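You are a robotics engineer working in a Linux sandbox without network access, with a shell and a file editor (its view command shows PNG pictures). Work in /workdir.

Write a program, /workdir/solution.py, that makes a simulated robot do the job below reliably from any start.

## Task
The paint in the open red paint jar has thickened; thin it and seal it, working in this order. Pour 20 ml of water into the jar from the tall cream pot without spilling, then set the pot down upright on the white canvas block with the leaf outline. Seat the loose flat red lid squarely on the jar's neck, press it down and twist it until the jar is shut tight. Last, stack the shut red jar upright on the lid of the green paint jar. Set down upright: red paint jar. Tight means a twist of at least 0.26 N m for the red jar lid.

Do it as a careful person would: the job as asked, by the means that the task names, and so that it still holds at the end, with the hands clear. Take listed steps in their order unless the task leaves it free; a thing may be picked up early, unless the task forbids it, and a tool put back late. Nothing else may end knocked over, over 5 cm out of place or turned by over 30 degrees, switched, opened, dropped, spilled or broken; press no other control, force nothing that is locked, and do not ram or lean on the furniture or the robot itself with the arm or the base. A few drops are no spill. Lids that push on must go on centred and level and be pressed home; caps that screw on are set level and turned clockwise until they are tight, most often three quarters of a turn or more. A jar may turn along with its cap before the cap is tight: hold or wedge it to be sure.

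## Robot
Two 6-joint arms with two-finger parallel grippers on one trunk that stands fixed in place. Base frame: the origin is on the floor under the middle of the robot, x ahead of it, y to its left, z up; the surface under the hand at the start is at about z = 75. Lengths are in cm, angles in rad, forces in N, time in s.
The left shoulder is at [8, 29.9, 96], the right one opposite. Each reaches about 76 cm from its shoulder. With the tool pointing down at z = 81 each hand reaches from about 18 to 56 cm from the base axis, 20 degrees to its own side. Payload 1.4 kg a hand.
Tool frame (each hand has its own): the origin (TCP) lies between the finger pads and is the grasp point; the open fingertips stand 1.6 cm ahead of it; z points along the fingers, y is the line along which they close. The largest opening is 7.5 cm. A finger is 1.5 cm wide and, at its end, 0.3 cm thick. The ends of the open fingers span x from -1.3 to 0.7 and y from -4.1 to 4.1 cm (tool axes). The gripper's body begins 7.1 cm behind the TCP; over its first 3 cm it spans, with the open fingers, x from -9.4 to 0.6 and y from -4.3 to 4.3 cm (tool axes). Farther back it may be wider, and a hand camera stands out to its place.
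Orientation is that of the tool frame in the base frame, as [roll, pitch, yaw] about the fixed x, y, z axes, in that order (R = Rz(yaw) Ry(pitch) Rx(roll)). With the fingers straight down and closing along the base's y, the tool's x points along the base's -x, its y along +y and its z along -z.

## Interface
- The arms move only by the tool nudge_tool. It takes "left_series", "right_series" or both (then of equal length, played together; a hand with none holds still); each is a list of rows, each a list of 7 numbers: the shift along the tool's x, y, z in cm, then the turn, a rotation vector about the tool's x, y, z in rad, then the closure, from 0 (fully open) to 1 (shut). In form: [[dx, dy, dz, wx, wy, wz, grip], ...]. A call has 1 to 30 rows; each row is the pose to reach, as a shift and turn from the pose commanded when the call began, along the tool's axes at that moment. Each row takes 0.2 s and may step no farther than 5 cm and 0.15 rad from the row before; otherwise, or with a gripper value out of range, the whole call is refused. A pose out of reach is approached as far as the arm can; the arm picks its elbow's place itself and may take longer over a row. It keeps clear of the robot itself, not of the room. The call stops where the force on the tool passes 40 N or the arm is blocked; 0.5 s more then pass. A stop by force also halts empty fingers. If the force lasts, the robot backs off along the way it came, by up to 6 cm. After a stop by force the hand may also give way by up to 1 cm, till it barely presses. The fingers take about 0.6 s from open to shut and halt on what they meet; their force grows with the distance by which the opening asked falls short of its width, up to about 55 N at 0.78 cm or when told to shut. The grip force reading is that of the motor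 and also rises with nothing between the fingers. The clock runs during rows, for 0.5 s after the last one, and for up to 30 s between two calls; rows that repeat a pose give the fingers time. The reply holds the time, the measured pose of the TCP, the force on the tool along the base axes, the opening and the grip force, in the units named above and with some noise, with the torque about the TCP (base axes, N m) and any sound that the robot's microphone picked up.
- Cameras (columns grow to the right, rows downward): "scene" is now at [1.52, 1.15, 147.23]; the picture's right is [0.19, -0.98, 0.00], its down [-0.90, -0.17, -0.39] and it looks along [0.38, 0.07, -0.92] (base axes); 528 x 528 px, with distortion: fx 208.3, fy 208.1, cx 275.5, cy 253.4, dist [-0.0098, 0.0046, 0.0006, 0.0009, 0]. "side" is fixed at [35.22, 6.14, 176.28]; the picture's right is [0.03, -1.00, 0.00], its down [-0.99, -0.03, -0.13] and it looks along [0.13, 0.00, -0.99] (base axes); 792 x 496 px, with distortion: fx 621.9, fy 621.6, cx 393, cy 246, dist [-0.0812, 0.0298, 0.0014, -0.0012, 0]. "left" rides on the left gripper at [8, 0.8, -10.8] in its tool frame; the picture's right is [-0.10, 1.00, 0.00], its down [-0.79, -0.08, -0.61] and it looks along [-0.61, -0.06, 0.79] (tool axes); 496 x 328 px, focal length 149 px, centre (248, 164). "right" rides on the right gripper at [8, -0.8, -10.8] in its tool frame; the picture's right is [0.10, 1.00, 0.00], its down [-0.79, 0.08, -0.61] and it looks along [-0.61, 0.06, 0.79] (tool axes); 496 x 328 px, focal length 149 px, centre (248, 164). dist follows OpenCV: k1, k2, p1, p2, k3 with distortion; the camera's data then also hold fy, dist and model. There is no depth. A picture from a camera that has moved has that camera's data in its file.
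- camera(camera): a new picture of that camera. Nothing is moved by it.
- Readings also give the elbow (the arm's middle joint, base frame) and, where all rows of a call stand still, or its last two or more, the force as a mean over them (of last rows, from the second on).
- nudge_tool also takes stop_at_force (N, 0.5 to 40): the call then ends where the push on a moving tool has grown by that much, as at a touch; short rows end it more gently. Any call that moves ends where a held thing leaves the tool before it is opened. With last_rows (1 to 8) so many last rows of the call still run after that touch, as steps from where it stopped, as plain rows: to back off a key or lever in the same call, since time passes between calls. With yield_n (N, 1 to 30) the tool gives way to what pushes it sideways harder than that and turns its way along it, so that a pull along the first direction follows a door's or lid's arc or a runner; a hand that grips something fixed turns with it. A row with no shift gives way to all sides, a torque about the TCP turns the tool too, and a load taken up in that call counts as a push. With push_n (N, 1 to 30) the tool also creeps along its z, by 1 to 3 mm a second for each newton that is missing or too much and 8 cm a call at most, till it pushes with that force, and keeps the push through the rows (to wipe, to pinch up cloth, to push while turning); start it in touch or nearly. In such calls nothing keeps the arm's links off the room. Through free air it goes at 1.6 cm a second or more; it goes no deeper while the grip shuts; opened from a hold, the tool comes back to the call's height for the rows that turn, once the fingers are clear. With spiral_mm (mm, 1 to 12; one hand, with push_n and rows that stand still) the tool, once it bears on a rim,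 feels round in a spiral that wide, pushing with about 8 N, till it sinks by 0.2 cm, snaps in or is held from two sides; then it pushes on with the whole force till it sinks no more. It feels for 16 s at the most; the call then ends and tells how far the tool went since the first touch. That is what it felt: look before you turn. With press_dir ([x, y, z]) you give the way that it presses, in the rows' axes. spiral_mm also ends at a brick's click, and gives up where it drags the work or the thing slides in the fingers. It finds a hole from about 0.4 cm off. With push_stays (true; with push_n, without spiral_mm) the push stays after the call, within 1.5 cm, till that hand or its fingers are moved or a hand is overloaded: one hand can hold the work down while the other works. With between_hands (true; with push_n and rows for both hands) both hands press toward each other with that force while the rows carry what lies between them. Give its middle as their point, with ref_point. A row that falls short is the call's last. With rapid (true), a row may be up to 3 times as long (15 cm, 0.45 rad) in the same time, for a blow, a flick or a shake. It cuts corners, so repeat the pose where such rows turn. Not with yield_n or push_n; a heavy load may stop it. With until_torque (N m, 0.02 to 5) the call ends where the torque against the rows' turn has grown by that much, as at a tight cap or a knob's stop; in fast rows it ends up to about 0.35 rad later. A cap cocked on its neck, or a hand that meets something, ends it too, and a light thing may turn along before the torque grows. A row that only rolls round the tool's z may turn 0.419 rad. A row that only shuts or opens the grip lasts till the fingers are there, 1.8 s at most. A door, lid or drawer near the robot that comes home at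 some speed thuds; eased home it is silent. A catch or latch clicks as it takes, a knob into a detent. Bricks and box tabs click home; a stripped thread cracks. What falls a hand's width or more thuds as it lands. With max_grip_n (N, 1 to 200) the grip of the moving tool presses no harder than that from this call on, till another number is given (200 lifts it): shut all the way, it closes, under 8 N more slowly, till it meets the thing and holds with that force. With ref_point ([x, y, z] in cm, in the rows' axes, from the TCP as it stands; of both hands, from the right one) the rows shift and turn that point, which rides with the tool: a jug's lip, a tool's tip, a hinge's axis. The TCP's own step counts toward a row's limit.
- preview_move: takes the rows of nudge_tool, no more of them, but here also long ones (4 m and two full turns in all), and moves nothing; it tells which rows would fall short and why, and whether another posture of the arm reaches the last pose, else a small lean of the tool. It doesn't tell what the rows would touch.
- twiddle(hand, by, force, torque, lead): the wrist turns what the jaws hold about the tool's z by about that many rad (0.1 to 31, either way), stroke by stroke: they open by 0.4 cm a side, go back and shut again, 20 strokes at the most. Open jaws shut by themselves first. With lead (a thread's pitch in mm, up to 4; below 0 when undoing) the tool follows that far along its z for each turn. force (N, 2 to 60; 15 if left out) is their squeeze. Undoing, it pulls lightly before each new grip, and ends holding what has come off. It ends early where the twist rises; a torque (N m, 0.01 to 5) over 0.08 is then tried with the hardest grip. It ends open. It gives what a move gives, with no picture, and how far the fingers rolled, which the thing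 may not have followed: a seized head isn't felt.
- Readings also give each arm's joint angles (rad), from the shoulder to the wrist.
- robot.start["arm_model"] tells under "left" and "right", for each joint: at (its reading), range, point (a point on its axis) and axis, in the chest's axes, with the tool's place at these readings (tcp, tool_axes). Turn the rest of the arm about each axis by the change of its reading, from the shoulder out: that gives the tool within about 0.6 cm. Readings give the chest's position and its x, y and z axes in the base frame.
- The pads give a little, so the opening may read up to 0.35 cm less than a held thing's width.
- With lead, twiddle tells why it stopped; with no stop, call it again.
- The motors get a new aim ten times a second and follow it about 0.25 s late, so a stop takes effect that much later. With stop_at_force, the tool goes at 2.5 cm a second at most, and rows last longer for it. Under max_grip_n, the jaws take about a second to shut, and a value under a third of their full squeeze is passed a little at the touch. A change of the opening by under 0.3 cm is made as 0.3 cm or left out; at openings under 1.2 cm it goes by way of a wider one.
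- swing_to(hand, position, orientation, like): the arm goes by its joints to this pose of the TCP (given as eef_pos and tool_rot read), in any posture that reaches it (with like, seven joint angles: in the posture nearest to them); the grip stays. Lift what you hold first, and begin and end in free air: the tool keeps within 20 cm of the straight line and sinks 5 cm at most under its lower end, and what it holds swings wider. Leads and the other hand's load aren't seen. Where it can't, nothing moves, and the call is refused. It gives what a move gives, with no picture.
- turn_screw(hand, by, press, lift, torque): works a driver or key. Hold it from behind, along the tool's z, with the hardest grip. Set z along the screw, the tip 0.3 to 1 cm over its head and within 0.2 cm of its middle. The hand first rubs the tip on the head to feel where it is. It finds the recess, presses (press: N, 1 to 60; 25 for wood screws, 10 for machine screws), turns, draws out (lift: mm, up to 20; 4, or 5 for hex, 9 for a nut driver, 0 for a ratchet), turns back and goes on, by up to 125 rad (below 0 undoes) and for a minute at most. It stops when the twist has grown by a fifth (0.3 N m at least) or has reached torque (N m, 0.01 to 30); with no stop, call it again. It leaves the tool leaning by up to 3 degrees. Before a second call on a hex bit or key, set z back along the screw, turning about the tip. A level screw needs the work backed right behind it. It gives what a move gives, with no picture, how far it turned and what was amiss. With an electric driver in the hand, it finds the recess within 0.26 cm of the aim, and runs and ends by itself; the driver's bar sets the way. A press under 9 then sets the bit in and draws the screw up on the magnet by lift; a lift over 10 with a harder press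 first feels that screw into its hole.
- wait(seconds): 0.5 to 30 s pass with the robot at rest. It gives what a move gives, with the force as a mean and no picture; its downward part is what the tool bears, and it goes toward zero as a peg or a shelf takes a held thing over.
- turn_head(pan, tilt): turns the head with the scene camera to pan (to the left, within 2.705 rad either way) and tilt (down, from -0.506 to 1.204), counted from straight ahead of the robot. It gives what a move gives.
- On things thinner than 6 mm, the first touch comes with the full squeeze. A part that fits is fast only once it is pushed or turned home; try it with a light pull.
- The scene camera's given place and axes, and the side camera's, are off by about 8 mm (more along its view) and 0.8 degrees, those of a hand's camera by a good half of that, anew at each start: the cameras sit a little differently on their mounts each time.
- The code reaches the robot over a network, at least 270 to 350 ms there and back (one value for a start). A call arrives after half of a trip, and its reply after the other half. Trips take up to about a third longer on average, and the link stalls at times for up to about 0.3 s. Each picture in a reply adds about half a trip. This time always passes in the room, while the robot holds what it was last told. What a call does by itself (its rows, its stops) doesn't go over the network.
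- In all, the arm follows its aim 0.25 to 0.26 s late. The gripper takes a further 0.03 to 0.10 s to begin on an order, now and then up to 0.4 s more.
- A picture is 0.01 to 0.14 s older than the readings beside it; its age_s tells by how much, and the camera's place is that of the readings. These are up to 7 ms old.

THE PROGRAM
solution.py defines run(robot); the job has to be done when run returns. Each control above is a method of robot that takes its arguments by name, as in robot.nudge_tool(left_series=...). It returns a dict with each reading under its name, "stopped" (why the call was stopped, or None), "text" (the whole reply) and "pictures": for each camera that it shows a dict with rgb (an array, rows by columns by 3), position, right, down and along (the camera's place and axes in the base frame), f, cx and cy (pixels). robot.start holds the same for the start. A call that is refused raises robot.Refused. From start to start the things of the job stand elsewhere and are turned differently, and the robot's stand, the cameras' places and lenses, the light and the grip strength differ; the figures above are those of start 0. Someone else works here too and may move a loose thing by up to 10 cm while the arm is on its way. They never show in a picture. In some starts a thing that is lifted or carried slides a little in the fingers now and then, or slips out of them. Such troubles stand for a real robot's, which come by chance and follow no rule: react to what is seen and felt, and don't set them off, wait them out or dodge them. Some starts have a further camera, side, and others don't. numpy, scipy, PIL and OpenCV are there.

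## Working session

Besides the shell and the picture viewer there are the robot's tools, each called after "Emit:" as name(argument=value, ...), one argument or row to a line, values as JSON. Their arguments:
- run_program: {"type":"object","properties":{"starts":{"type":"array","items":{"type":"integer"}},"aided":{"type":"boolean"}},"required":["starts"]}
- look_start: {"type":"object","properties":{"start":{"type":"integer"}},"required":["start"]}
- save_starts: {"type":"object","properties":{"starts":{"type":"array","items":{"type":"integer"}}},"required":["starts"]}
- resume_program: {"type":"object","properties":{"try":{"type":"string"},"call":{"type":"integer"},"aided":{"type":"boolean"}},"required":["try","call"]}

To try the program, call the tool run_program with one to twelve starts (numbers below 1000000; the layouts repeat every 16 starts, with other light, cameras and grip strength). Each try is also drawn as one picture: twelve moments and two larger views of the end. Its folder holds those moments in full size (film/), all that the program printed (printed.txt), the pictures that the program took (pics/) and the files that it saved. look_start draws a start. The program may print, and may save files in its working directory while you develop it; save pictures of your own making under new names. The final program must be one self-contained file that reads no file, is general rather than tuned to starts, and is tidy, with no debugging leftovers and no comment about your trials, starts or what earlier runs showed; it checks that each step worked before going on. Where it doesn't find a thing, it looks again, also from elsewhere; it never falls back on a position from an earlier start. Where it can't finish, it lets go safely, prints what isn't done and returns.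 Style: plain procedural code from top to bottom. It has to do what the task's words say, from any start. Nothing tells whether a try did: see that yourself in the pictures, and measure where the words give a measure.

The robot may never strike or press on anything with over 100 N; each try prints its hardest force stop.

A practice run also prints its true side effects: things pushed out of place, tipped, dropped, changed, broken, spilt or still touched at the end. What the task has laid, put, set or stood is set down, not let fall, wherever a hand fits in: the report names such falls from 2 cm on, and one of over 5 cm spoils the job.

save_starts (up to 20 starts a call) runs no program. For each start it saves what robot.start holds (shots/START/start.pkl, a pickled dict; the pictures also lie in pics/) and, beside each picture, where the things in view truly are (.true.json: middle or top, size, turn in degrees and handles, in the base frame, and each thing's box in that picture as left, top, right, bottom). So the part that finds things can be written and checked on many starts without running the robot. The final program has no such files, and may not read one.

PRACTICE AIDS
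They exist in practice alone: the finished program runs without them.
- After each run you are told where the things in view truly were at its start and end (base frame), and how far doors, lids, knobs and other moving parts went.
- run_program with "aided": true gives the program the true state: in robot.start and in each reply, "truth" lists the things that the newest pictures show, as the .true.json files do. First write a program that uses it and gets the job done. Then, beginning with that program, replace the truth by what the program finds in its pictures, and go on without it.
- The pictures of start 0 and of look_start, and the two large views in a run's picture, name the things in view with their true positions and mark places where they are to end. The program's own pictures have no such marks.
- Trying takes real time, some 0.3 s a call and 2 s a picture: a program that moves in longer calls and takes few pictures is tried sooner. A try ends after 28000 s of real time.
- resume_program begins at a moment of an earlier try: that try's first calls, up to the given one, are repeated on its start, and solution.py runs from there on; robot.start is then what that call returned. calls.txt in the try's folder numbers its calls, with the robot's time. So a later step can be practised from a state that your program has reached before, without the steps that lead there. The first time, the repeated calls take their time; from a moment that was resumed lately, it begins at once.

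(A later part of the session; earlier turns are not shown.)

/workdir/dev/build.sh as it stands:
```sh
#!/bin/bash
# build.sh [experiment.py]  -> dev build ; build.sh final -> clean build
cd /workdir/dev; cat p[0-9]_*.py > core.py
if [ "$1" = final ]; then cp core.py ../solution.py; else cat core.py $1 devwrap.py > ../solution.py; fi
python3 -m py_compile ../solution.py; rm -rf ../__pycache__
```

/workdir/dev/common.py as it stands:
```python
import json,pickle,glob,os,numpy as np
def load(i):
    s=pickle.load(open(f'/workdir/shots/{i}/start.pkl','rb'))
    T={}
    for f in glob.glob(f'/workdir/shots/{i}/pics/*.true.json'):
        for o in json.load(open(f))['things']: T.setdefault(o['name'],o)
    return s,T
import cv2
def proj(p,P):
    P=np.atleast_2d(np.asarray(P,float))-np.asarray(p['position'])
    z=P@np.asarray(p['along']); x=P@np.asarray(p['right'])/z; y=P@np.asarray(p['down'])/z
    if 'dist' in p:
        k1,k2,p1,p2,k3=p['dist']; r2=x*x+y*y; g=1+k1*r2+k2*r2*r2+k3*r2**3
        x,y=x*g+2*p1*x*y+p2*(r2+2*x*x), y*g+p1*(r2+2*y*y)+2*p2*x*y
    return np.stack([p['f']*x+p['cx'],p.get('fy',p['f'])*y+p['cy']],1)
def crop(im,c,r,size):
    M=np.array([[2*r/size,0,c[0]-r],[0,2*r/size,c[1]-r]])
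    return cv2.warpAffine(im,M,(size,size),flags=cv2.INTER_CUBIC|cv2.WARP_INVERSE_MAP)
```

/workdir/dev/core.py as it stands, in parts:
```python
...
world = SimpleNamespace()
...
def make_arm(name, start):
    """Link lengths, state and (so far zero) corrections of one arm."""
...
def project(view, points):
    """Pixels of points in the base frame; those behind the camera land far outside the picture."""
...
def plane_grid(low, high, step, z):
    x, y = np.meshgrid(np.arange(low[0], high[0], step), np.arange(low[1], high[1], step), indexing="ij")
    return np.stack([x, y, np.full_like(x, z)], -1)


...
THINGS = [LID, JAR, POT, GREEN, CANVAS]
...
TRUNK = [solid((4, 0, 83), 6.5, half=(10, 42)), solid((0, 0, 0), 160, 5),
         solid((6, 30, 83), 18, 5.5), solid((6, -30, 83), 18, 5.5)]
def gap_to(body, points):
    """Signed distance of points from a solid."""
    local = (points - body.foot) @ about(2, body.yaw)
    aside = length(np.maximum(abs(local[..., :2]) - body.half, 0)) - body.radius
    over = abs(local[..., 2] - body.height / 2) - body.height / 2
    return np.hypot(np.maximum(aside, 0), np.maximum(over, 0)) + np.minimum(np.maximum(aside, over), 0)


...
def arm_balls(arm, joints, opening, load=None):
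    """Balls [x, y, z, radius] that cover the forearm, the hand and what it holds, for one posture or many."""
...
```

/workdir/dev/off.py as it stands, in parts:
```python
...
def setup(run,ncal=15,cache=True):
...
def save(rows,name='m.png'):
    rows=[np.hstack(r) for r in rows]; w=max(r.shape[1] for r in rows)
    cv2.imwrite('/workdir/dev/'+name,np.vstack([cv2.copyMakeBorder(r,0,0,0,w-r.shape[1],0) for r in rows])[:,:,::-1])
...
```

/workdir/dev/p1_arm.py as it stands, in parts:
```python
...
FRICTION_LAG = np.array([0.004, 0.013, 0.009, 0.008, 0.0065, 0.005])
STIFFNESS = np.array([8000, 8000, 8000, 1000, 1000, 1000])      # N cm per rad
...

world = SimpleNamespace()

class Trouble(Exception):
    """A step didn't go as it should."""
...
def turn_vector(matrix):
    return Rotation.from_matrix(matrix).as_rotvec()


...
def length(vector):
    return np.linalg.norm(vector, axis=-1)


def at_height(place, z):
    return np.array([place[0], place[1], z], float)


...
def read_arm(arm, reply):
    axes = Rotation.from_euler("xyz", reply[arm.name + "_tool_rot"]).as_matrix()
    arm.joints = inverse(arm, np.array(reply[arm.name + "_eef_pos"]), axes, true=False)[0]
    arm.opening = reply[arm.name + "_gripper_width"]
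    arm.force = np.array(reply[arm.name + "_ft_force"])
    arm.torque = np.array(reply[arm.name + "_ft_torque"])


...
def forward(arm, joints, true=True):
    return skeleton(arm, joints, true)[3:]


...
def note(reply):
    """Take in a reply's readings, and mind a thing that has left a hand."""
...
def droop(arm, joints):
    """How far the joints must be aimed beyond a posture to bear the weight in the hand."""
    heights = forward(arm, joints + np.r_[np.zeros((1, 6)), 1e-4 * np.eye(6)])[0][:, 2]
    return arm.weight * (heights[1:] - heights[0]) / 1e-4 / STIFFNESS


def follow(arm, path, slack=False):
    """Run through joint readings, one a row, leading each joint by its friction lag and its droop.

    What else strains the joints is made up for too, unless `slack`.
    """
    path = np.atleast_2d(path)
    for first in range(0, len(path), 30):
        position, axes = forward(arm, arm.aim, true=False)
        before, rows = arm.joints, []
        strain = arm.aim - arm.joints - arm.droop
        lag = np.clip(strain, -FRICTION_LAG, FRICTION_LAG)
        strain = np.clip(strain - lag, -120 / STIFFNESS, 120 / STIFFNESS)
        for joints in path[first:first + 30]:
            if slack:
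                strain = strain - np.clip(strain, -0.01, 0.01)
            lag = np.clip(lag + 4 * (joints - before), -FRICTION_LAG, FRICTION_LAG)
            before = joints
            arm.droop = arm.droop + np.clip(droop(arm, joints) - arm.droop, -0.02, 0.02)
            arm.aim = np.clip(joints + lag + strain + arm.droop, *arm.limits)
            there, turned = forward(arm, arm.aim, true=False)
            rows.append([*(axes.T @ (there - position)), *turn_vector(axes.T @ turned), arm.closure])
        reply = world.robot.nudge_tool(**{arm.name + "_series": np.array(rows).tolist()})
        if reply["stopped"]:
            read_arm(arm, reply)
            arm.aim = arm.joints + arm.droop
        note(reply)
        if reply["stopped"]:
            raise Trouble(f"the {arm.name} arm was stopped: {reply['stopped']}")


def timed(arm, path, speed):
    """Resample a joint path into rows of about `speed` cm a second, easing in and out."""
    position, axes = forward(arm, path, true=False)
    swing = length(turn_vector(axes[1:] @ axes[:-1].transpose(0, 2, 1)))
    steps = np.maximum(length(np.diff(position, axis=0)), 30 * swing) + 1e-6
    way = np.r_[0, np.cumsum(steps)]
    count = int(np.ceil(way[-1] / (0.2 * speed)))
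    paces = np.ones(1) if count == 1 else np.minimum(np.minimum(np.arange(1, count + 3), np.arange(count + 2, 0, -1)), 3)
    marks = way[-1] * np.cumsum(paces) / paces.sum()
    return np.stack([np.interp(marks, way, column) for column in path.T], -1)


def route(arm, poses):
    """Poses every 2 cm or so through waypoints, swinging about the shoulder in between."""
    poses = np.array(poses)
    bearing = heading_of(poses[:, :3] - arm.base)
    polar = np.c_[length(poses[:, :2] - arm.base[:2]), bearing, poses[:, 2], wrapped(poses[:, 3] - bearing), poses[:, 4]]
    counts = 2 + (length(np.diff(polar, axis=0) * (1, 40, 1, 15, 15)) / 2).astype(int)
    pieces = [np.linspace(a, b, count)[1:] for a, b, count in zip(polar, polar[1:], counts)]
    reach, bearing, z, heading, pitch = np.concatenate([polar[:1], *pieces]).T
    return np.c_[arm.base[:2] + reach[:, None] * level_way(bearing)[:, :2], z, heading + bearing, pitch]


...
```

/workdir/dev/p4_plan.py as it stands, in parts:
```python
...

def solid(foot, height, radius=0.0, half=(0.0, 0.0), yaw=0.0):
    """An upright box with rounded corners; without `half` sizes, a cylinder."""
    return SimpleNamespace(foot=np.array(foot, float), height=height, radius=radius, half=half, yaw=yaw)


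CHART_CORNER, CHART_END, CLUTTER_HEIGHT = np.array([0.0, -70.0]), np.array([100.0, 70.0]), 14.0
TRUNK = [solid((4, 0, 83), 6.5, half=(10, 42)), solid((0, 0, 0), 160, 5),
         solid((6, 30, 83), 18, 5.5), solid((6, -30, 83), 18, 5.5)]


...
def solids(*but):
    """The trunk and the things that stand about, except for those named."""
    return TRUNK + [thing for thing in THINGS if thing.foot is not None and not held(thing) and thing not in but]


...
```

```bash
cd /workdir/dev; cat > t18.py <<'E'
from off import *
import re,collections
D=pickle.load(open('/workdir/runs/029_start13/log.pkl','rb'))
world.head_error=np.zeros(6); world.left,world.right=world.arms=[make_arm(n,D['start']) for n in('left','right')]
a=world.right
out=pickle.load(open('/workdir/runs/029_start13/probe.pkl','rb'))
print(collections.Counter(re.sub(r'[\d.]+','#',o[2])[:110] for o in out).most_common(8))
n=0
for P,path,r in out:
    if 'every row' in r or r.startswith('REF'): continue
    m=re.search(r'row (\d+)',r); k=int(m.group(1))-1
    b=arm_balls(a,path[k],7.5); G=np.array([gap_to(t,b[:,:3])-b[:,3] for t in TRUNK]); i,j=np.unravel_index(G.argmin(),G.shape)
    n+=1
    if n<25: print(k,'gap %.1f body %d ball %d/%d'%(G.min(),i,j,len(b)),b[j],path[k],r[r.find(':'):][:70])
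print(n,a.limits)
E
python3 t18.py
```

```text
[('every row is in reach', 400), ("right hand would fall short: row # (row #: the arm would meet the robot's body; short by # cm and # rad; no cl", 88), ("right hand would fall short: row #, # (row #: the arm would meet the robot's body; short by # cm and # rad; no", 12)]
7 gap -0.8 body 0 ball 21/65 [11.59  7.55 89.24  0.8 ] [ 1.27  0.27  2.05  0.23  1.34 -0.33] : row 8 (row 8: the arm would meet the robot's body; short by 4.8 cm a
7 gap 0.2 body 0 ball 35/65 [ 15.61 -35.1   84.71   1.4 ] [-0.41 -0.04  2.72  0.61  1.17 -1.95] : row 8 (row 8: the arm would meet the robot's body; short by 2.2 cm a
7 gap 2.0 body 0 ball 64/65 [ 16.88 -37.87  80.63   1.7 ] [-0.73  0.12  2.91 -0.66  1.85  0.27] : row 8 (row 8: the arm would meet the robot's body; short by 1.3 cm a
7 gap 0.4 body 0 ball 63/65 [ 15.19 -41.44  82.66   0.8 ] [-0.92 -0.14  2.98 -0.15  0.39 -1.09] : row 8 (row 8: the arm would meet the robot's body; short by 3.2 cm a
7 gap 0.4 body 0 ball 35/65 [ 15.7  -10.73  90.17   1.4 ] [ 0.74 -0.15  2.67  0.03  0.86 -0.77] : row 8 (row 8: the arm would meet the robot's body; short by 0.9 cm a
7 gap -1.0 body 3 ball 64/65 [ 11.59 -32.74  91.72   1.7 ] [-0.3  -1.33  2.89  0.45  1.49 -0.04] : row 8 (row 8: the arm would meet the robot's body; short by 1.0 cm a
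7 gap -0.2 body 0 ball 38/65 [ 15.22 -35.89  89.25   1.4 ] [-0.03 -0.3   2.77  0.64  2.29  1.53] : row 8 (row 8: the arm would meet the robot's body; short by 1.8 cm a
7 gap 1.4 body 0 ball 59/65 [15.07 -9.58 93.89  3.1 ] [ 1.14  0.38  2.83 -1.37  1.89  0.09] : row 8 (row 8: the arm would meet the robot's body; short by 1.3 cm a
7 gap 2.4 body 0 ball 64/65 [16.84 10.13 80.05  1.7 ] [1.24 0.76 1.65 0.49 2.58 1.3 ] : row 8 (row 8: the arm would meet the robot's body; short by 1.1 cm a
7 gap -0.8 body 0 ball 64/65 [14.9  12.34 86.67  1.7 ] [1.1  0.73 1.67 0.81 1.83 1.8 ] : row 8 (row 8: the arm would meet the robot's body; short by 2.4 cm a
7 gap 0.6 body 0 ball 64/65 [16.26  7.56 84.47  1.7 ] [1.19 0.61 1.76 0.47 2.41 1.17] : row 8 (row 8: the arm would meet the robot's body; short by 1.5 cm a
7 gap 1.1 body 0 ball 64/65 [ 16.79 -16.32  83.91   1.7 ] [ 0.55 -0.04  2.72  0.17  2.26  1.14] : row 8 (row 8: the arm would meet the robot's body; short by 1.4 cm a
7 gap -0.4 body 0 ball 35/65 [ 15.04 -20.13  83.28   1.4 ] [ 0.63  0.07  2.73  0.28  1.52 -0.6 ] : row 8 (row 8: the arm would meet the robot's body; short by 3.0 cm a
6 gap 0.5 body 0 ball 15/65 [ 15.14 -36.33  89.25   0.6 ] [-0.55 -0.4   2.54  0.96  1.43 -1.23] : row 7, 8 (row 7: the arm would meet the robot's body; short by 0.4 c
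7 gap 0.3 body 0 ball 64/65 [16.02  2.12 86.95  1.7 ] [1.13 0.65 1.72 0.39 1.8  0.54] : row 8 (row 8: the arm would meet the robot's body; short by 1.1 cm a
7 gap 0.2 body 0 ball 27/65 [15.32 14.64 88.91  1.1 ] [1.29 0.62 1.54 0.89 1.76 1.11] : row 8 (row 8: the arm would meet the robot's body; short by 1.7 cm a
6 gap -0.1 body 0 ball 63/65 [ 14.67 -13.26  82.91   0.8 ] [ 1.01  0.14  2.85 -0.69  2.1   0.42] : row 7, 8 (row 7: the arm would meet the robot's body; short by 4.2 c
7 gap -0.2 body 0 ball 64/65 [ 15.5  -14.89  87.22   1.7 ] [ 0.94 -0.31  2.77 -0.13  2.41  0.61] : row 8 (row 8: the arm would meet the robot's body; short by 1.9 cm a
7 gap -0.6 body 0 ball 64/65 [  7.3  -40.86  90.55   1.7 ] [-0.56  0.01  2.74  0.42  1.59 -0.64] : row 8 (row 8: the arm would meet the robot's body; short by 2.2 cm a
6 gap -0.2 body 3 ball 3/65 [ 11.39 -22.84 103.61   4.5 ] [ 0.93 -0.01  3.02 -0.77  2.83  0.64] : row 7, 8 (row 7: the arm would meet the robot's body; short by 0.6 c
7 gap -0.3 body 0 ball 43/65 [15.09 -6.04 84.96  1.4 ] [ 1.    0.38  2.24  0.51  1.47 -1.4 ] : row 8 (row 8: the arm would meet the robot's body; short by 3.3 cm a
7 gap 1.5 body 3 ball 3/65 [ 13.58 -36.66 104.86   4.5 ] [-0.72 -0.08  2.93 -0.35  0.64 -0.82] : row 8 (row 8: the arm would meet the robot's body; short by 1.1 cm a
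7 gap 0.4 body 0 ball 63/65 [14.83 -4.2  82.12  0.8 ] [ 1.22  0.39  2.58 -0.84  1.98  0.24] : row 8 (row 8: the arm would meet the robot's body; short by 3.7 cm a
7 gap 0.5 body 3 ball 64/65 [  9.6  -23.17  95.88   1.7 ] [ 0.82 -0.81  2.64  0.58  1.91  0.35] : row 8 (row 8: the arm would meet the robot's body; short by 1.7 cm a
100 [[-2.58 -1.54  0.03 -1.54  0.03 -2.06]
 [ 3.02  2.06  3.05  1.54  3.11  2.06]]
```

```bash
cd /workdir/dev; cat > t19.py <<'E'
from off import *
import re
D=pickle.load(open('/workdir/runs/029_start13/log.pkl','rb'))
world.head_error=np.zeros(6); world.left,world.right=world.arms=[make_arm(n,D['start']) for n in('left','right')]
a=world.right
out=pickle.load(open('/workdir/runs/029_start13/probe.pkl','rb'))
B=np.array([arm_balls(a,o[1][-1],7.5) for o in out]); bad=np.array(['every' not in o[2] for o in out])
def ev(T,cam=1.7,show=False):
    b=B.copy(); b[:,-1,3]=cam
    G=np.stack([gap_to(t,b[...,:3])-b[...,3] for t in T],1); g=G.min((1,2))
    if show:
        for n in np.argsort(-g*bad)[:8]:
            i,j=np.unravel_index(G[n].argmin(),G[n].shape); print('%.1f'%g[n],i,j,b[n,j],out[n][1][-1],re.search('short by ([\d.]+)',out[n][2]).group(1))
    return g
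g=ev(TRUNK,show=True)
for lo in np.arange(-1,6,.5): m=(g>=lo)&(g<lo+.5); print(lo,m.sum(),bad[m].sum(),end=' | ')
q=np.array([0.7,-0.094,2.52,0.745,2.52,1.571]); b=arm_balls(a,q,7.5); print([ (gap_to(t,b[:,:3])-b[:,3]).min().round(1) for t in TRUNK], b[-1])
E
python3 t19.py 2>&1 | grep -v Warn; python3 - <<'E'
import pickle,numpy as np
np.set_printoptions(precision=2,suppress=True,linewidth=200)
D=pickle.load(open('/workdir/runs/028_start108/log.pkl','rb'))
for k in range(58,64):
    e=D['log'][k-1]
    if e['name']!='camera': print(k,e['reply']['right_eef_pos'],e['reply']['right_joint angles'],len(e['kw'].get('right_series',[])))
print(np.array(D['log'][62]['kw']['right_series']))
E
```

```text
  i,j=np.unravel_index(G[n].argmin(),G[n].shape); print('%.1f'%g[n],i,j,b[n,j],out[n][1][-1],re.search('short by ([\d.]+)',out[n][2]).group(1))
2.8 0 64 [ 16.69 -14.06  79.36   1.7 ] [ 0.86  0.28  2.75 -0.64  2.11  0.5 ] 1.1
2.4 0 64 [16.84 10.13 80.05  1.7 ] [1.24 0.76 1.65 0.49 2.58 1.3 ] 1.1
2.1 0 64 [15.68 -8.54 79.58  1.7 ] [ 0.98  0.29  2.54 -0.02  2.46  1.16] 2.2
2.0 0 64 [ 16.88 -37.87  80.63   1.7 ] [-0.73  0.12  2.91 -0.66  1.85  0.27] 1.3
2.0 0 64 [17.67 -1.55 86.1   1.7 ] [1.   0.58 1.9  0.32 1.82 0.61] 0.4
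1.9 0 64 [ 17.56 -13.9   84.58   1.7 ] [ 0.88  0.18  2.53 -0.23  1.76  0.24] 0.5
1.8 0 64 [17.32  7.   81.84  1.7 ] [1.23 0.76 1.58 1.19 2.64 2.01] 0.7
1.7 0 64 [ 17.23 -43.05  85.36   1.7 ] [-0.64  0.15  2.56 -0.07  1.41 -0.29] 0.7
-1.0 44 33 | -0.5 32 16 | 0.0 35 18 | 0.5 35 16 | 1.0 43 8 | 1.5 31 5 | 2.0 35 3 | 2.5 44 1 | 3.0 28 0 | 3.5 38 0 | 4.0 52 0 | 4.5 26 0 | 5.0 27 0 | 5.5 30 0 | [np.float64(2.1), np.float64(16.6), np.float64(38.6), np.float64(8.9)] [ 17.81 -14.99  87.15   1.7 ]
59 [33.3, -30.89, 90.12] [-0.056, -0.002, 0.0, 2.129, 0.833, 1.717, 0.791] 1
60 [33.98, -31.71, 92.82] [0.176, -0.251, 0.0, 2.335, 0.607, 2.171, 0.89] 8
61 [33.97, -31.67, 92.82] [0.178, -0.251, 0.0, 2.335, 0.607, 2.173, 0.892] 0
63 [28.0, -25.83, 87.11] [0.7, -0.094, 0.0, 2.52, 0.745, 2.52, 1.571] 8
[[ 0.85 -0.02 -0.05  0.01 -0.01 -0.01  0.  ]
 [ 2.09  0.23 -0.55  0.   -0.05 -0.    0.  ]
 [ 4.95 -0.25 -0.59  0.03 -0.08 -0.03  0.  ]
 [ 7.16 -0.46 -1.    0.04 -0.14 -0.03  0.  ]
 [ 9.35 -0.87 -1.37  0.05 -0.2  -0.04  0.  ]
 [11.31 -1.28 -1.13  0.05 -0.24 -0.04  0.  ]
 [12.39 -1.02  0.03  0.04 -0.24 -0.02  0.  ]
 [12.91 -1.07  0.6   0.04 -0.24 -0.02  0.  ]]
```

```bash
cd /workdir/dev; python3 - <<'E'
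s=open('p1_arm.py').read()
i=s.index('def follow('); j=s.index('def timed(')
s=s[:i]+'''def steps_between(arm, path):
    """The shift and the turn of the tool between consecutive joint readings."""
    position, axes = forward(arm, path, true=False)
    return length(np.diff(position, axis=0)), length(turn_vector(axes[1:] @ axes[:-1].transpose(0, 2, 1)))


def resampled(path, way, marks):
    return np.stack([np.interp(marks, way, column) for column in np.transpose(path)], -1)


def aims_for(arm, path, slack):
    """Aims that lead each joint along a path by its friction lag, its droop and, unless `slack`, other strain."""
    strain = arm.aim - arm.joints - arm.droop
    lag = np.clip(strain, -FRICTION_LAG, FRICTION_LAG)
    strain = np.clip(strain - lag, -120 / STIFFNESS, 120 / STIFFNESS)
    aims = [arm.aim]
    for before, joints in zip([arm.joints, *path], path):
        strain = strain - slack * np.clip(strain, -0.01, 0.01)
        lag = np.clip(lag + 4 * (joints - before), -FRICTION_LAG, FRICTION_LAG)
        arm.droop = arm.droop + np.clip(droop(arm, joints) - arm.droop, -0.02, 0.02)
        aims.append(np.clip(joints + lag + strain + arm.droop, *arm.limits))
    shift, swing = steps_between(arm, np.array(aims))
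    way = np.r_[0, np.cumsum(1 + np.floor(np.maximum(shift / 4.7, swing / 0.145)))]
    return resampled(aims, way, np.arange(1, way[-1] + 1))


def follow(arm, path, slack=False):
    """Run through joint readings, one a row."""
    aims = aims_for(arm, path, slack)
    for first in range(0, len(aims), 30):
        position, axes = forward(arm, arm.aim, true=False)
        there, turned = forward(arm, aims[first:first + 30], true=False)
        rows = np.c_[(there - position) @ axes, turn_vector(axes.T @ turned), np.full(len(there), arm.closure)]
        reply = world.robot.nudge_tool(**{arm.name + "_series": rows.tolist()})
        read_arm(arm, reply)
        short = "out of reach" in reply["text"]
        arm.aim = arm.joints + arm.droop * short if reply["stopped"] or short else aims[first:first + 30][-1]
        note(reply)
        if short:
            world.body_margin += 0.7
        if reply["stopped"] or short:
            raise Trouble(f"the {arm.name} arm " + (reply["stopped"] or "fell short"))


'''+s[j:]
i=s.index('    position, axes = forward(arm, path, true=False)\n    swing'); j=s.index('def route(')
s=s[:i]+'''    shift, swing = steps_between(arm, path)
    way = np.r_[0, np.cumsum(np.maximum(shift, 30 * swing) + 1e-6)]
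    count = int(np.ceil(way[-1] / (0.2 * speed)))
    paces = np.ones(1) if count == 1 else np.minimum(np.minimum(np.arange(1, count + 3), np.arange(count + 2, 0, -1)), 3)
    return resampled(path, way, way[-1] * np.cumsum(paces) / paces.sum())


'''+s[j:]
s=s.replace("world = SimpleNamespace()","world = SimpleNamespace(head_error=np.zeros(6), body_margin=0.0, clutter=np.full((2, 2), 99.0))")
open('p1_arm.py','w').write(s)
s=open('p4_plan.py').read()
s=s.replace('''TRUNK = [solid((4, 0, 83), 6.5, half=(10, 42)), solid((0, 0, 0), 160, 5),
         solid((6, 30, 83), 18, 5.5), solid((6, -30, 83), 18, 5.5)]
''','''

def trunk():
    """The robot's beam, mast and shoulders, with the margin that its controller keeps."""
    margin = world.body_margin
    return [solid((4, 0, 81 - margin), 9.5 + 2 * margin, 2 + margin, half=(10, 42)), solid((0, 0, 0), 160, 6 + margin),
            solid((6, 30, 83), 18, 6.5 + margin), solid((6, -30, 83), 18, 6.5 + margin)]
''').replace("return TRUNK + [","return trunk() + [")
s=s.replace('''CHART_CORNER, CHART_END, CLUTTER_HEIGHT = np.array([0.0, -70.0]), np.array([100.0, 70.0]), 14.0
''','').replace('''def solid(foot''','''CHART_CORNER, CHART_END, CLUTTER_HEIGHT = np.array([0.0, -70.0]), np.array([100.0, 70.0]), 14.0


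def solid(foot''').replace('\n\n\n\n\n','\n\n\n').replace('\n\n\n\n','\n\n\n')
open('p4_plan.py','w').write(s)
E
./build.sh final; cat > ds.py <<'E'
from off import *
RUNS=['027_start96','027_start97']+[f'028_start{n}' for n in (98,99,100,101,102,103,104,105,106,107,108,110)]+['008_start13']
NAMES=dict(zip([t.name for t in THINGS],('red jar lid','red paint jar','brush pot','green paint jar','leaf canvas block')))
def tfoot(T,t): o=T[NAMES[t.name]]; return at_height(o['centre'],75)
if __name__=='__main__':
    ims=[]
    for r in RUNS:
        D,V,T=setup(r)
        if r[-3:] in('t96','t97','108','105'):
            v=V[0]; g=plane_grid((10,-62),(80,50),.2,76); ims.append(cv2.remap(v.rgb,project(v,g).astype(np.float32),None,cv2.INTER_CUBIC)[::-1,::-1])
    save([ims[:2],ims[2:]])
E
python3 ds.py | grep -vc xx
```

```text
14
```

View /workdir/dev/m.png

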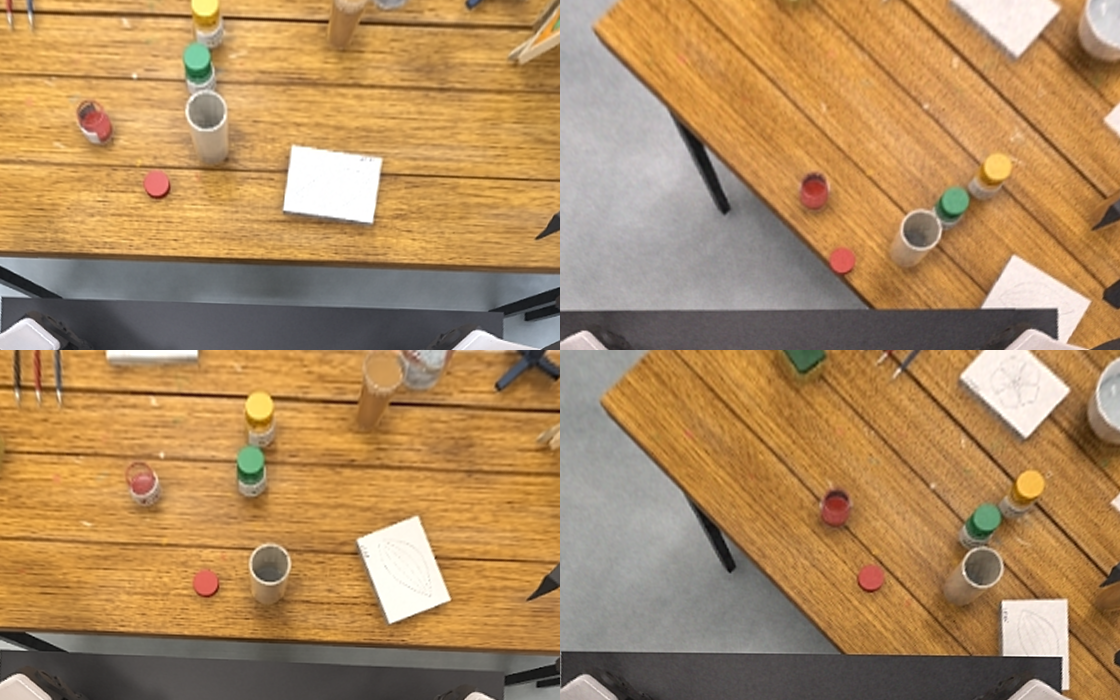

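```bash
cd /workdir/dev && ls && wc -l p*.py && cat p1_arm.py
```

```text
M_005_start0.pkl
M_005_start5.pkl
M_005_start6.pkl
P_005_start0.pkl
P_005_start5.pkl
P_005_start6.pkl
a1.py
ba.py
ba2.py
ba3.py
build.sh
cache
common.py
core.py
devwrap.py
ds.py
e.py
e1.py
e10.py
e11.py
e12.py
e2.py
e3.py
e4.py
e5.py
e6.py
e7.py
e7a.py
e8.py
e9.py
g_005_start0.png
g_005_start5.png
g_005_start6.png
kin.py
lg.py
lib0.py
m.png
m2.png
m_side.png
mont.py
o1.py
o2.py
o_005_start0.txt
o_005_start5.txt
o_005_start6.txt
off.py
old_p3.txt
old_p4.txt
old_p5.txt
p1_arm.py
p2_cam.py
p3_find.py
p4_plan.py
p5_hand.py
t1.py
t10.py
t11.py
t12.py
t13.py
t14.py
t15.py
t16.py
t17.py
t18.py
t19.py
t2.py
t3.py
t4.py
t5.py
t6.py
t7.py
t8.py
t9.py
x0.py
  292 p1_arm.py
  170 p2_cam.py
   61 p3_find.py
  134 p4_plan.py
   97 p5_hand.py
  754 total
"""Thin the red paint with 20 ml of water, seal the jar and stack it on the green jar.

Lengths are in cm, angles in rad, volumes in ml.  A pose is [x, y, z, heading, pitch] of the
TCP in the base frame, with the jaws closing level and the pitch counted down from the level.
"""
from types import SimpleNamespace

import cv2
import numpy as np
from scipy import ndimage
from scipy.optimize import least_squares
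from scipy.spatial.distance import cdist
from scipy.spatial.transform import Rotation

TABLE = 75.0
UP = np.array([0.0, 0.0, 1.0])
JOINTS = [0, 1, 3, 4, 5, 6]                 # the readings hold an unused third joint
FRICTION_LAG = np.array([0.004, 0.013, 0.009, 0.008, 0.0065, 0.005])
STIFFNESS = np.array([8000, 8000, 8000, 1000, 1000, 1000])      # N cm per rad
FULL_OPENING = 7.5
HEADINGS = np.arange(-18, 18) * np.pi / 18

world = SimpleNamespace(head_error=np.zeros(6), body_margin=0.0, clutter=np.full((2, 2), 99.0))


class Trouble(Exception):
    """A step didn't go as it should."""


# ---------------------------------------------------------------- geometry

def turn(vector):
    return Rotation.from_rotvec(vector).as_matrix()


def turn_vector(matrix):
    return Rotation.from_matrix(matrix).as_rotvec()


def about(axis, angle):
    """Rotation matrices about the x, y or z axis (0, 1, 2), for one angle or many."""
    angle = np.asarray(angle, float)
    i, j = (axis + 1) % 3, (axis + 2) % 3
    matrix = np.zeros(angle.shape + (3, 3))
    matrix[..., axis, axis] = 1
    matrix[..., i, i] = matrix[..., j, j] = np.cos(angle)
    matrix[..., j, i] = np.sin(angle)
    matrix[..., i, j] = -np.sin(angle)
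    return matrix


def tool_axes(heading, pitch):
    """The tool pointing to `heading`, `pitch` below the level, with the jaws closing level."""
    return about(2, heading) @ about(1, np.pi / 2 + np.asarray(pitch))


def level_way(heading):
    heading = np.asarray(heading, float)
    return np.stack([np.cos(heading), np.sin(heading), 0 * heading], -1)


def heading_of(vector):
    return np.arctan2(vector[..., 1], vector[..., 0])


def wrapped(angle):
    return (angle + np.pi) % (2 * np.pi) - np.pi


def length(vector):
    return np.linalg.norm(vector, axis=-1)


def at_height(place, z):
    return np.array([place[0], place[1], z], float)


def choices(*options):
    """Every combination of the options, as flat arrays."""
    return [grid.ravel() for grid in np.meshgrid(*options)]


def poses_at(position, heading, pitch):
    """An array of poses from positions, headings and pitches that broadcast together."""
    return np.stack(np.broadcast_arrays(*np.moveaxis(position, -1, 0), heading, pitch), -1)


def moved(poses, up=0.0, back=0.0):
    """Poses raised by `up` and drawn back along the fingers by `back`."""
    position = poses[..., :3] + up * UP - back * tool_axes(poses[..., 3], poses[..., 4])[..., 2]
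    return poses_at(position, poses[..., 3], poses[..., 4])


# ---------------------------------------------------------------- the arms

def make_arm(name, start):
    """Link lengths, state and (so far zero) corrections of one arm."""
    model = start["arm_model"][name]
    points, at = np.array(model["point"]), np.array(model["at"])
    axes, tcp = np.array(model["tool_axes"]).T, np.array(model["tcp"])
    wrist = points[6] + axes[:, 2] * ((points[5] - points[6]) @ axes[:, 2])
    forearm = points[4] - points[3]
    sign = model["axis"][0][2]
    arm = SimpleNamespace(
        name=name, sign=sign, limits=np.array(model["range"])[JOINTS].T,
        base=at_height(points[0], 0) + start["chest position"], shoulder=length((points[1] - points[0])[:2]),
        upper=length(points[3] - points[1]), fore=length(forearm), link=length(wrist - points[4]),
        bend=at[1] + at[3] - np.arctan2(forearm @ level_way(sign * at[0]), forearm[2]),
        tip=axes.T @ (tcp - wrist), offsets=np.zeros(6), sag=0.0, droop=np.zeros(6), weight=0.0, closure=0.0, load=None)
    read_arm(arm, start)
    arm.aim = arm.joints
    picture = start["pictures"][name]
    position, axes = forward(arm, arm.joints, true=False)
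    arm.read_mount = arm.mount = (axes.T @ (picture["position"] - position), axes.T @ camera_axes(picture))
    return arm


def read_arm(arm, reply):
    axes = Rotation.from_euler("xyz", reply[arm.name + "_tool_rot"]).as_matrix()
    arm.joints = inverse(arm, np.array(reply[arm.name + "_eef_pos"]), axes, true=False)[0]
    arm.opening = reply[arm.name + "_gripper_width"]
    arm.force = np.array(reply[arm.name + "_ft_force"])
    arm.torque = np.array(reply[arm.name + "_ft_torque"])


def skeleton(arm, joints, true=True):
    """Elbow, forearm's end, wrist, TCP and tool axes for joint readings (one set or many)."""
    q = np.moveaxis(joints + arm.offsets * true, -1, 0)
    out = level_way(arm.sign * q[0])
    elbow, forearm_end, wrist = [
        size * (np.sin(angle)[..., None] * out + np.cos(angle)[..., None] * UP)
        for size, angle in ((arm.upper, q[1]), (arm.fore, q[1] + q[2] - arm.bend), (arm.link, q[1] + q[2] + q[3]))]
    elbow = elbow + arm.base + arm.shoulder * out + arm.sag * true * UP
    forearm_end = forearm_end + elbow
    wrist = wrist + forearm_end
    axes = (about(2, arm.sign * q[0]) @ about(1, q[1] + q[2] + q[3])
            @ about(0, arm.sign * (q[4] - np.pi / 2)) @ about(2, arm.sign * q[5]))
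    return elbow, forearm_end, wrist, wrist + axes @ arm.tip, axes


def forward(arm, joints, true=True):
    return skeleton(arm, joints, true)[3:]


def pose_of(arm):
    position, axes = forward(arm, arm.joints)
    heading = heading_of(axes[:, 1]) - np.pi / 2
    return np.r_[position, heading, np.arctan2(-axes[2, 2], axes[:, 2] @ level_way(heading))]


def inverse(arm, position, axes, true=True):
    """Joint readings for poses (one or many), and how far (rad) they stay from the joints' ends."""
    wrist = position - axes @ arm.tip - arm.base - arm.sag * true * UP
    yaw = heading_of(wrist)
    local = about(2, -yaw) @ axes
    pitch = np.arctan2(local[..., 0, 2], local[..., 2, 2]) % (2 * np.pi)
    out = length(wrist[..., :2]) - arm.shoulder - arm.link * np.sin(pitch)
    up = wrist[..., 2] - arm.link * np.cos(pitch)
    cosine = (out ** 2 + up ** 2 - arm.upper ** 2 - arm.fore ** 2) / (2 * arm.upper * arm.fore)
    fold = np.arccos(np.clip(cosine, -1, 1))
    lean = np.arctan2(out, up) - np.arctan2(arm.fore * np.sin(fold), arm.upper + arm.fore * np.cos(fold))
    joints = np.stack([arm.sign * yaw, lean, fold + arm.bend, pitch - lean - fold - arm.bend,
                       np.pi / 2 - arm.sign * np.arcsin(np.clip(local[..., 1, 2], -1, 1)),
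                       arm.sign * np.arctan2(local[..., 1, 0], local[..., 1, 1])], -1) - arm.offsets * true
    room = np.minimum(joints - arm.limits[0], arm.limits[1] - joints).min(-1)
    return joints, np.minimum(room, np.where(cosine < 1, fold - 0.15, -1))


def joints_for(arm, poses):
    return inverse(arm, poses[..., :3], tool_axes(poses[..., 3], poses[..., 4]))


# ---------------------------------------------------------------- moving

def note(reply):
    """Take in a reply's readings, and mind a thing that has left a hand."""
    for arm in world.arms:
        read_arm(arm, reply)
    for arm in world.arms:
        if arm.load and arm.opening < arm.load.width - 0.8:
            name, arm.load, arm.weight = arm.load.thing.name, None, 0.0
            raise Trouble(f"the {name} slipped from the {arm.name} hand")


def pause(seconds=0.5):
    note(world.robot.wait(seconds=seconds))


def droop(arm, joints):
    """How far the joints must be aimed beyond a posture to bear the weight in the hand."""
    heights = forward(arm, joints + np.r_[np.zeros((1, 6)), 1e-4 * np.eye(6)])[0][:, 2]
    return arm.weight * (heights[1:] - heights[0]) / 1e-4 / STIFFNESS


def steps_between(arm, path):
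    """The shift and the turn of the tool between consecutive joint readings."""
    position, axes = forward(arm, path, true=False)
    return length(np.diff(position, axis=0)), length(turn_vector(axes[1:] @ axes[:-1].transpose(0, 2, 1)))


def resampled(path, way, marks):
    return np.stack([np.interp(marks, way, column) for column in np.transpose(path)], -1)


def aims_for(arm, path, slack):
    """Aims that lead each joint along a path by its friction lag, its droop and, unless `slack`, other strain."""
    strain = arm.aim - arm.joints - arm.droop
    lag = np.clip(strain, -FRICTION_LAG, FRICTION_LAG)
    strain = np.clip(strain - lag, -120 / STIFFNESS, 120 / STIFFNESS)
    aims = [arm.aim]
    for before, joints in zip([arm.joints, *path], path):
        strain = strain - slack * np.clip(strain, -0.01, 0.01)
        lag = np.clip(lag + 4 * (joints - before), -FRICTION_LAG, FRICTION_LAG)
        arm.droop = arm.droop + np.clip(droop(arm, joints) - arm.droop, -0.02, 0.02)
        aims.append(np.clip(joints + lag + strain + arm.droop, *arm.limits))
    shift, swing = steps_between(arm, np.array(aims))
    way = np.r_[0, np.cumsum(1 + np.floor(np.maximum(shift / 4.7, swing / 0.145)))]
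    return resampled(aims, way, np.arange(1, way[-1] + 1))


def follow(arm, path, slack=False):
    """Run through joint readings, one a row."""
    aims = aims_for(arm, path, slack)
    for first in range(0, len(aims), 30):
        position, axes = forward(arm, arm.aim, true=False)
        there, turned = forward(arm, aims[first:first + 30], true=False)
        rows = np.c_[(there - position) @ axes, turn_vector(axes.T @ turned), np.full(len(there), arm.closure)]
        reply = world.robot.nudge_tool(**{arm.name + "_series": rows.tolist()})
        read_arm(arm, reply)
        short = "out of reach" in reply["text"]
        arm.aim = arm.joints + arm.droop * short if reply["stopped"] or short else aims[first:first + 30][-1]
        note(reply)
        if short:
            world.body_margin += 0.7
        if reply["stopped"] or short:
            raise Trouble(f"the {arm.name} arm " + (reply["stopped"] or "fell short"))


def timed(arm, path, speed):
    """Resample a joint path into rows of about `speed` cm a second, easing in and out."""
    shift, swing = steps_between(arm, path)
    way = np.r_[0, np.cumsum(np.maximum(shift, 30 * swing) + 1e-6)]
    count = int(np.ceil(way[-1] / (0.2 * speed)))
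    paces = np.ones(1) if count == 1 else np.minimum(np.minimum(np.arange(1, count + 3), np.arange(count + 2, 0, -1)), 3)
    return resampled(path, way, way[-1] * np.cumsum(paces) / paces.sum())


def route(arm, poses):
    """Poses every 2 cm or so through waypoints, swinging about the shoulder in between."""
    poses = np.array(poses)
    bearing = heading_of(poses[:, :3] - arm.base)
    polar = np.c_[length(poses[:, :2] - arm.base[:2]), bearing, poses[:, 2], wrapped(poses[:, 3] - bearing), poses[:, 4]]
    counts = 2 + (length(np.diff(polar, axis=0) * (1, 40, 1, 15, 15)) / 2).astype(int)
    pieces = [np.linspace(a, b, count)[1:] for a, b, count in zip(polar, polar[1:], counts)]
    reach, bearing, z, heading, pitch = np.concatenate([polar[:1], *pieces]).T
    return np.c_[arm.base[:2] + reach[:, None] * level_way(bearing)[:, :2], z, heading + bearing, pitch]


def glide(arm, *poses, speed=8.0, slack=False):
    """Move through the poses."""
    path, room = joints_for(arm, route(arm, [pose_of(arm), *poses]))
    if room[1:].min() < -0.03:
        raise Trouble(f"the {arm.name} hand can't reach {np.round(poses[-1][:3], 1)}")
    path[0] = arm.joints
    follow(arm, timed(arm, path, speed), slack)


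def miss_of(arm, pose):
    """How far the hand is from a pose, counting 0.1 rad as 1 cm."""
    position, axes = forward(arm, arm.joints)
    return max(length(position - pose[:3]), 10 * length(turn_vector(axes @ tool_axes(*pose[3:]).T)))


def settle(arm, pose, within=0.15, tries=4):
    """Creep onto a nearby pose against the joints' friction.  Returns the miss that is left."""
    for _ in range(tries):
        if within < miss_of(arm, pose) < 2.0:
            glide(arm, pose, speed=5.0)
    return miss_of(arm, pose)


def bear(arm, weight, slack=True):
    """Make the hand, where it is, bear a weight in N; with a negative one it presses down."""
    arm.weight = weight
    follow(arm, [arm.joints] * (3 + int(abs(droop(arm, arm.joints) - arm.droop).max() / 0.02)), slack)


def set_jaws(arm, opening):
    arm.closure = float(np.clip(1 - opening / FULL_OPENING, 0, 1))
    note(world.robot.nudge_tool(**{arm.name + "_series": [[0, 0, 0, 0, 0, 0, arm.closure]]}))
```

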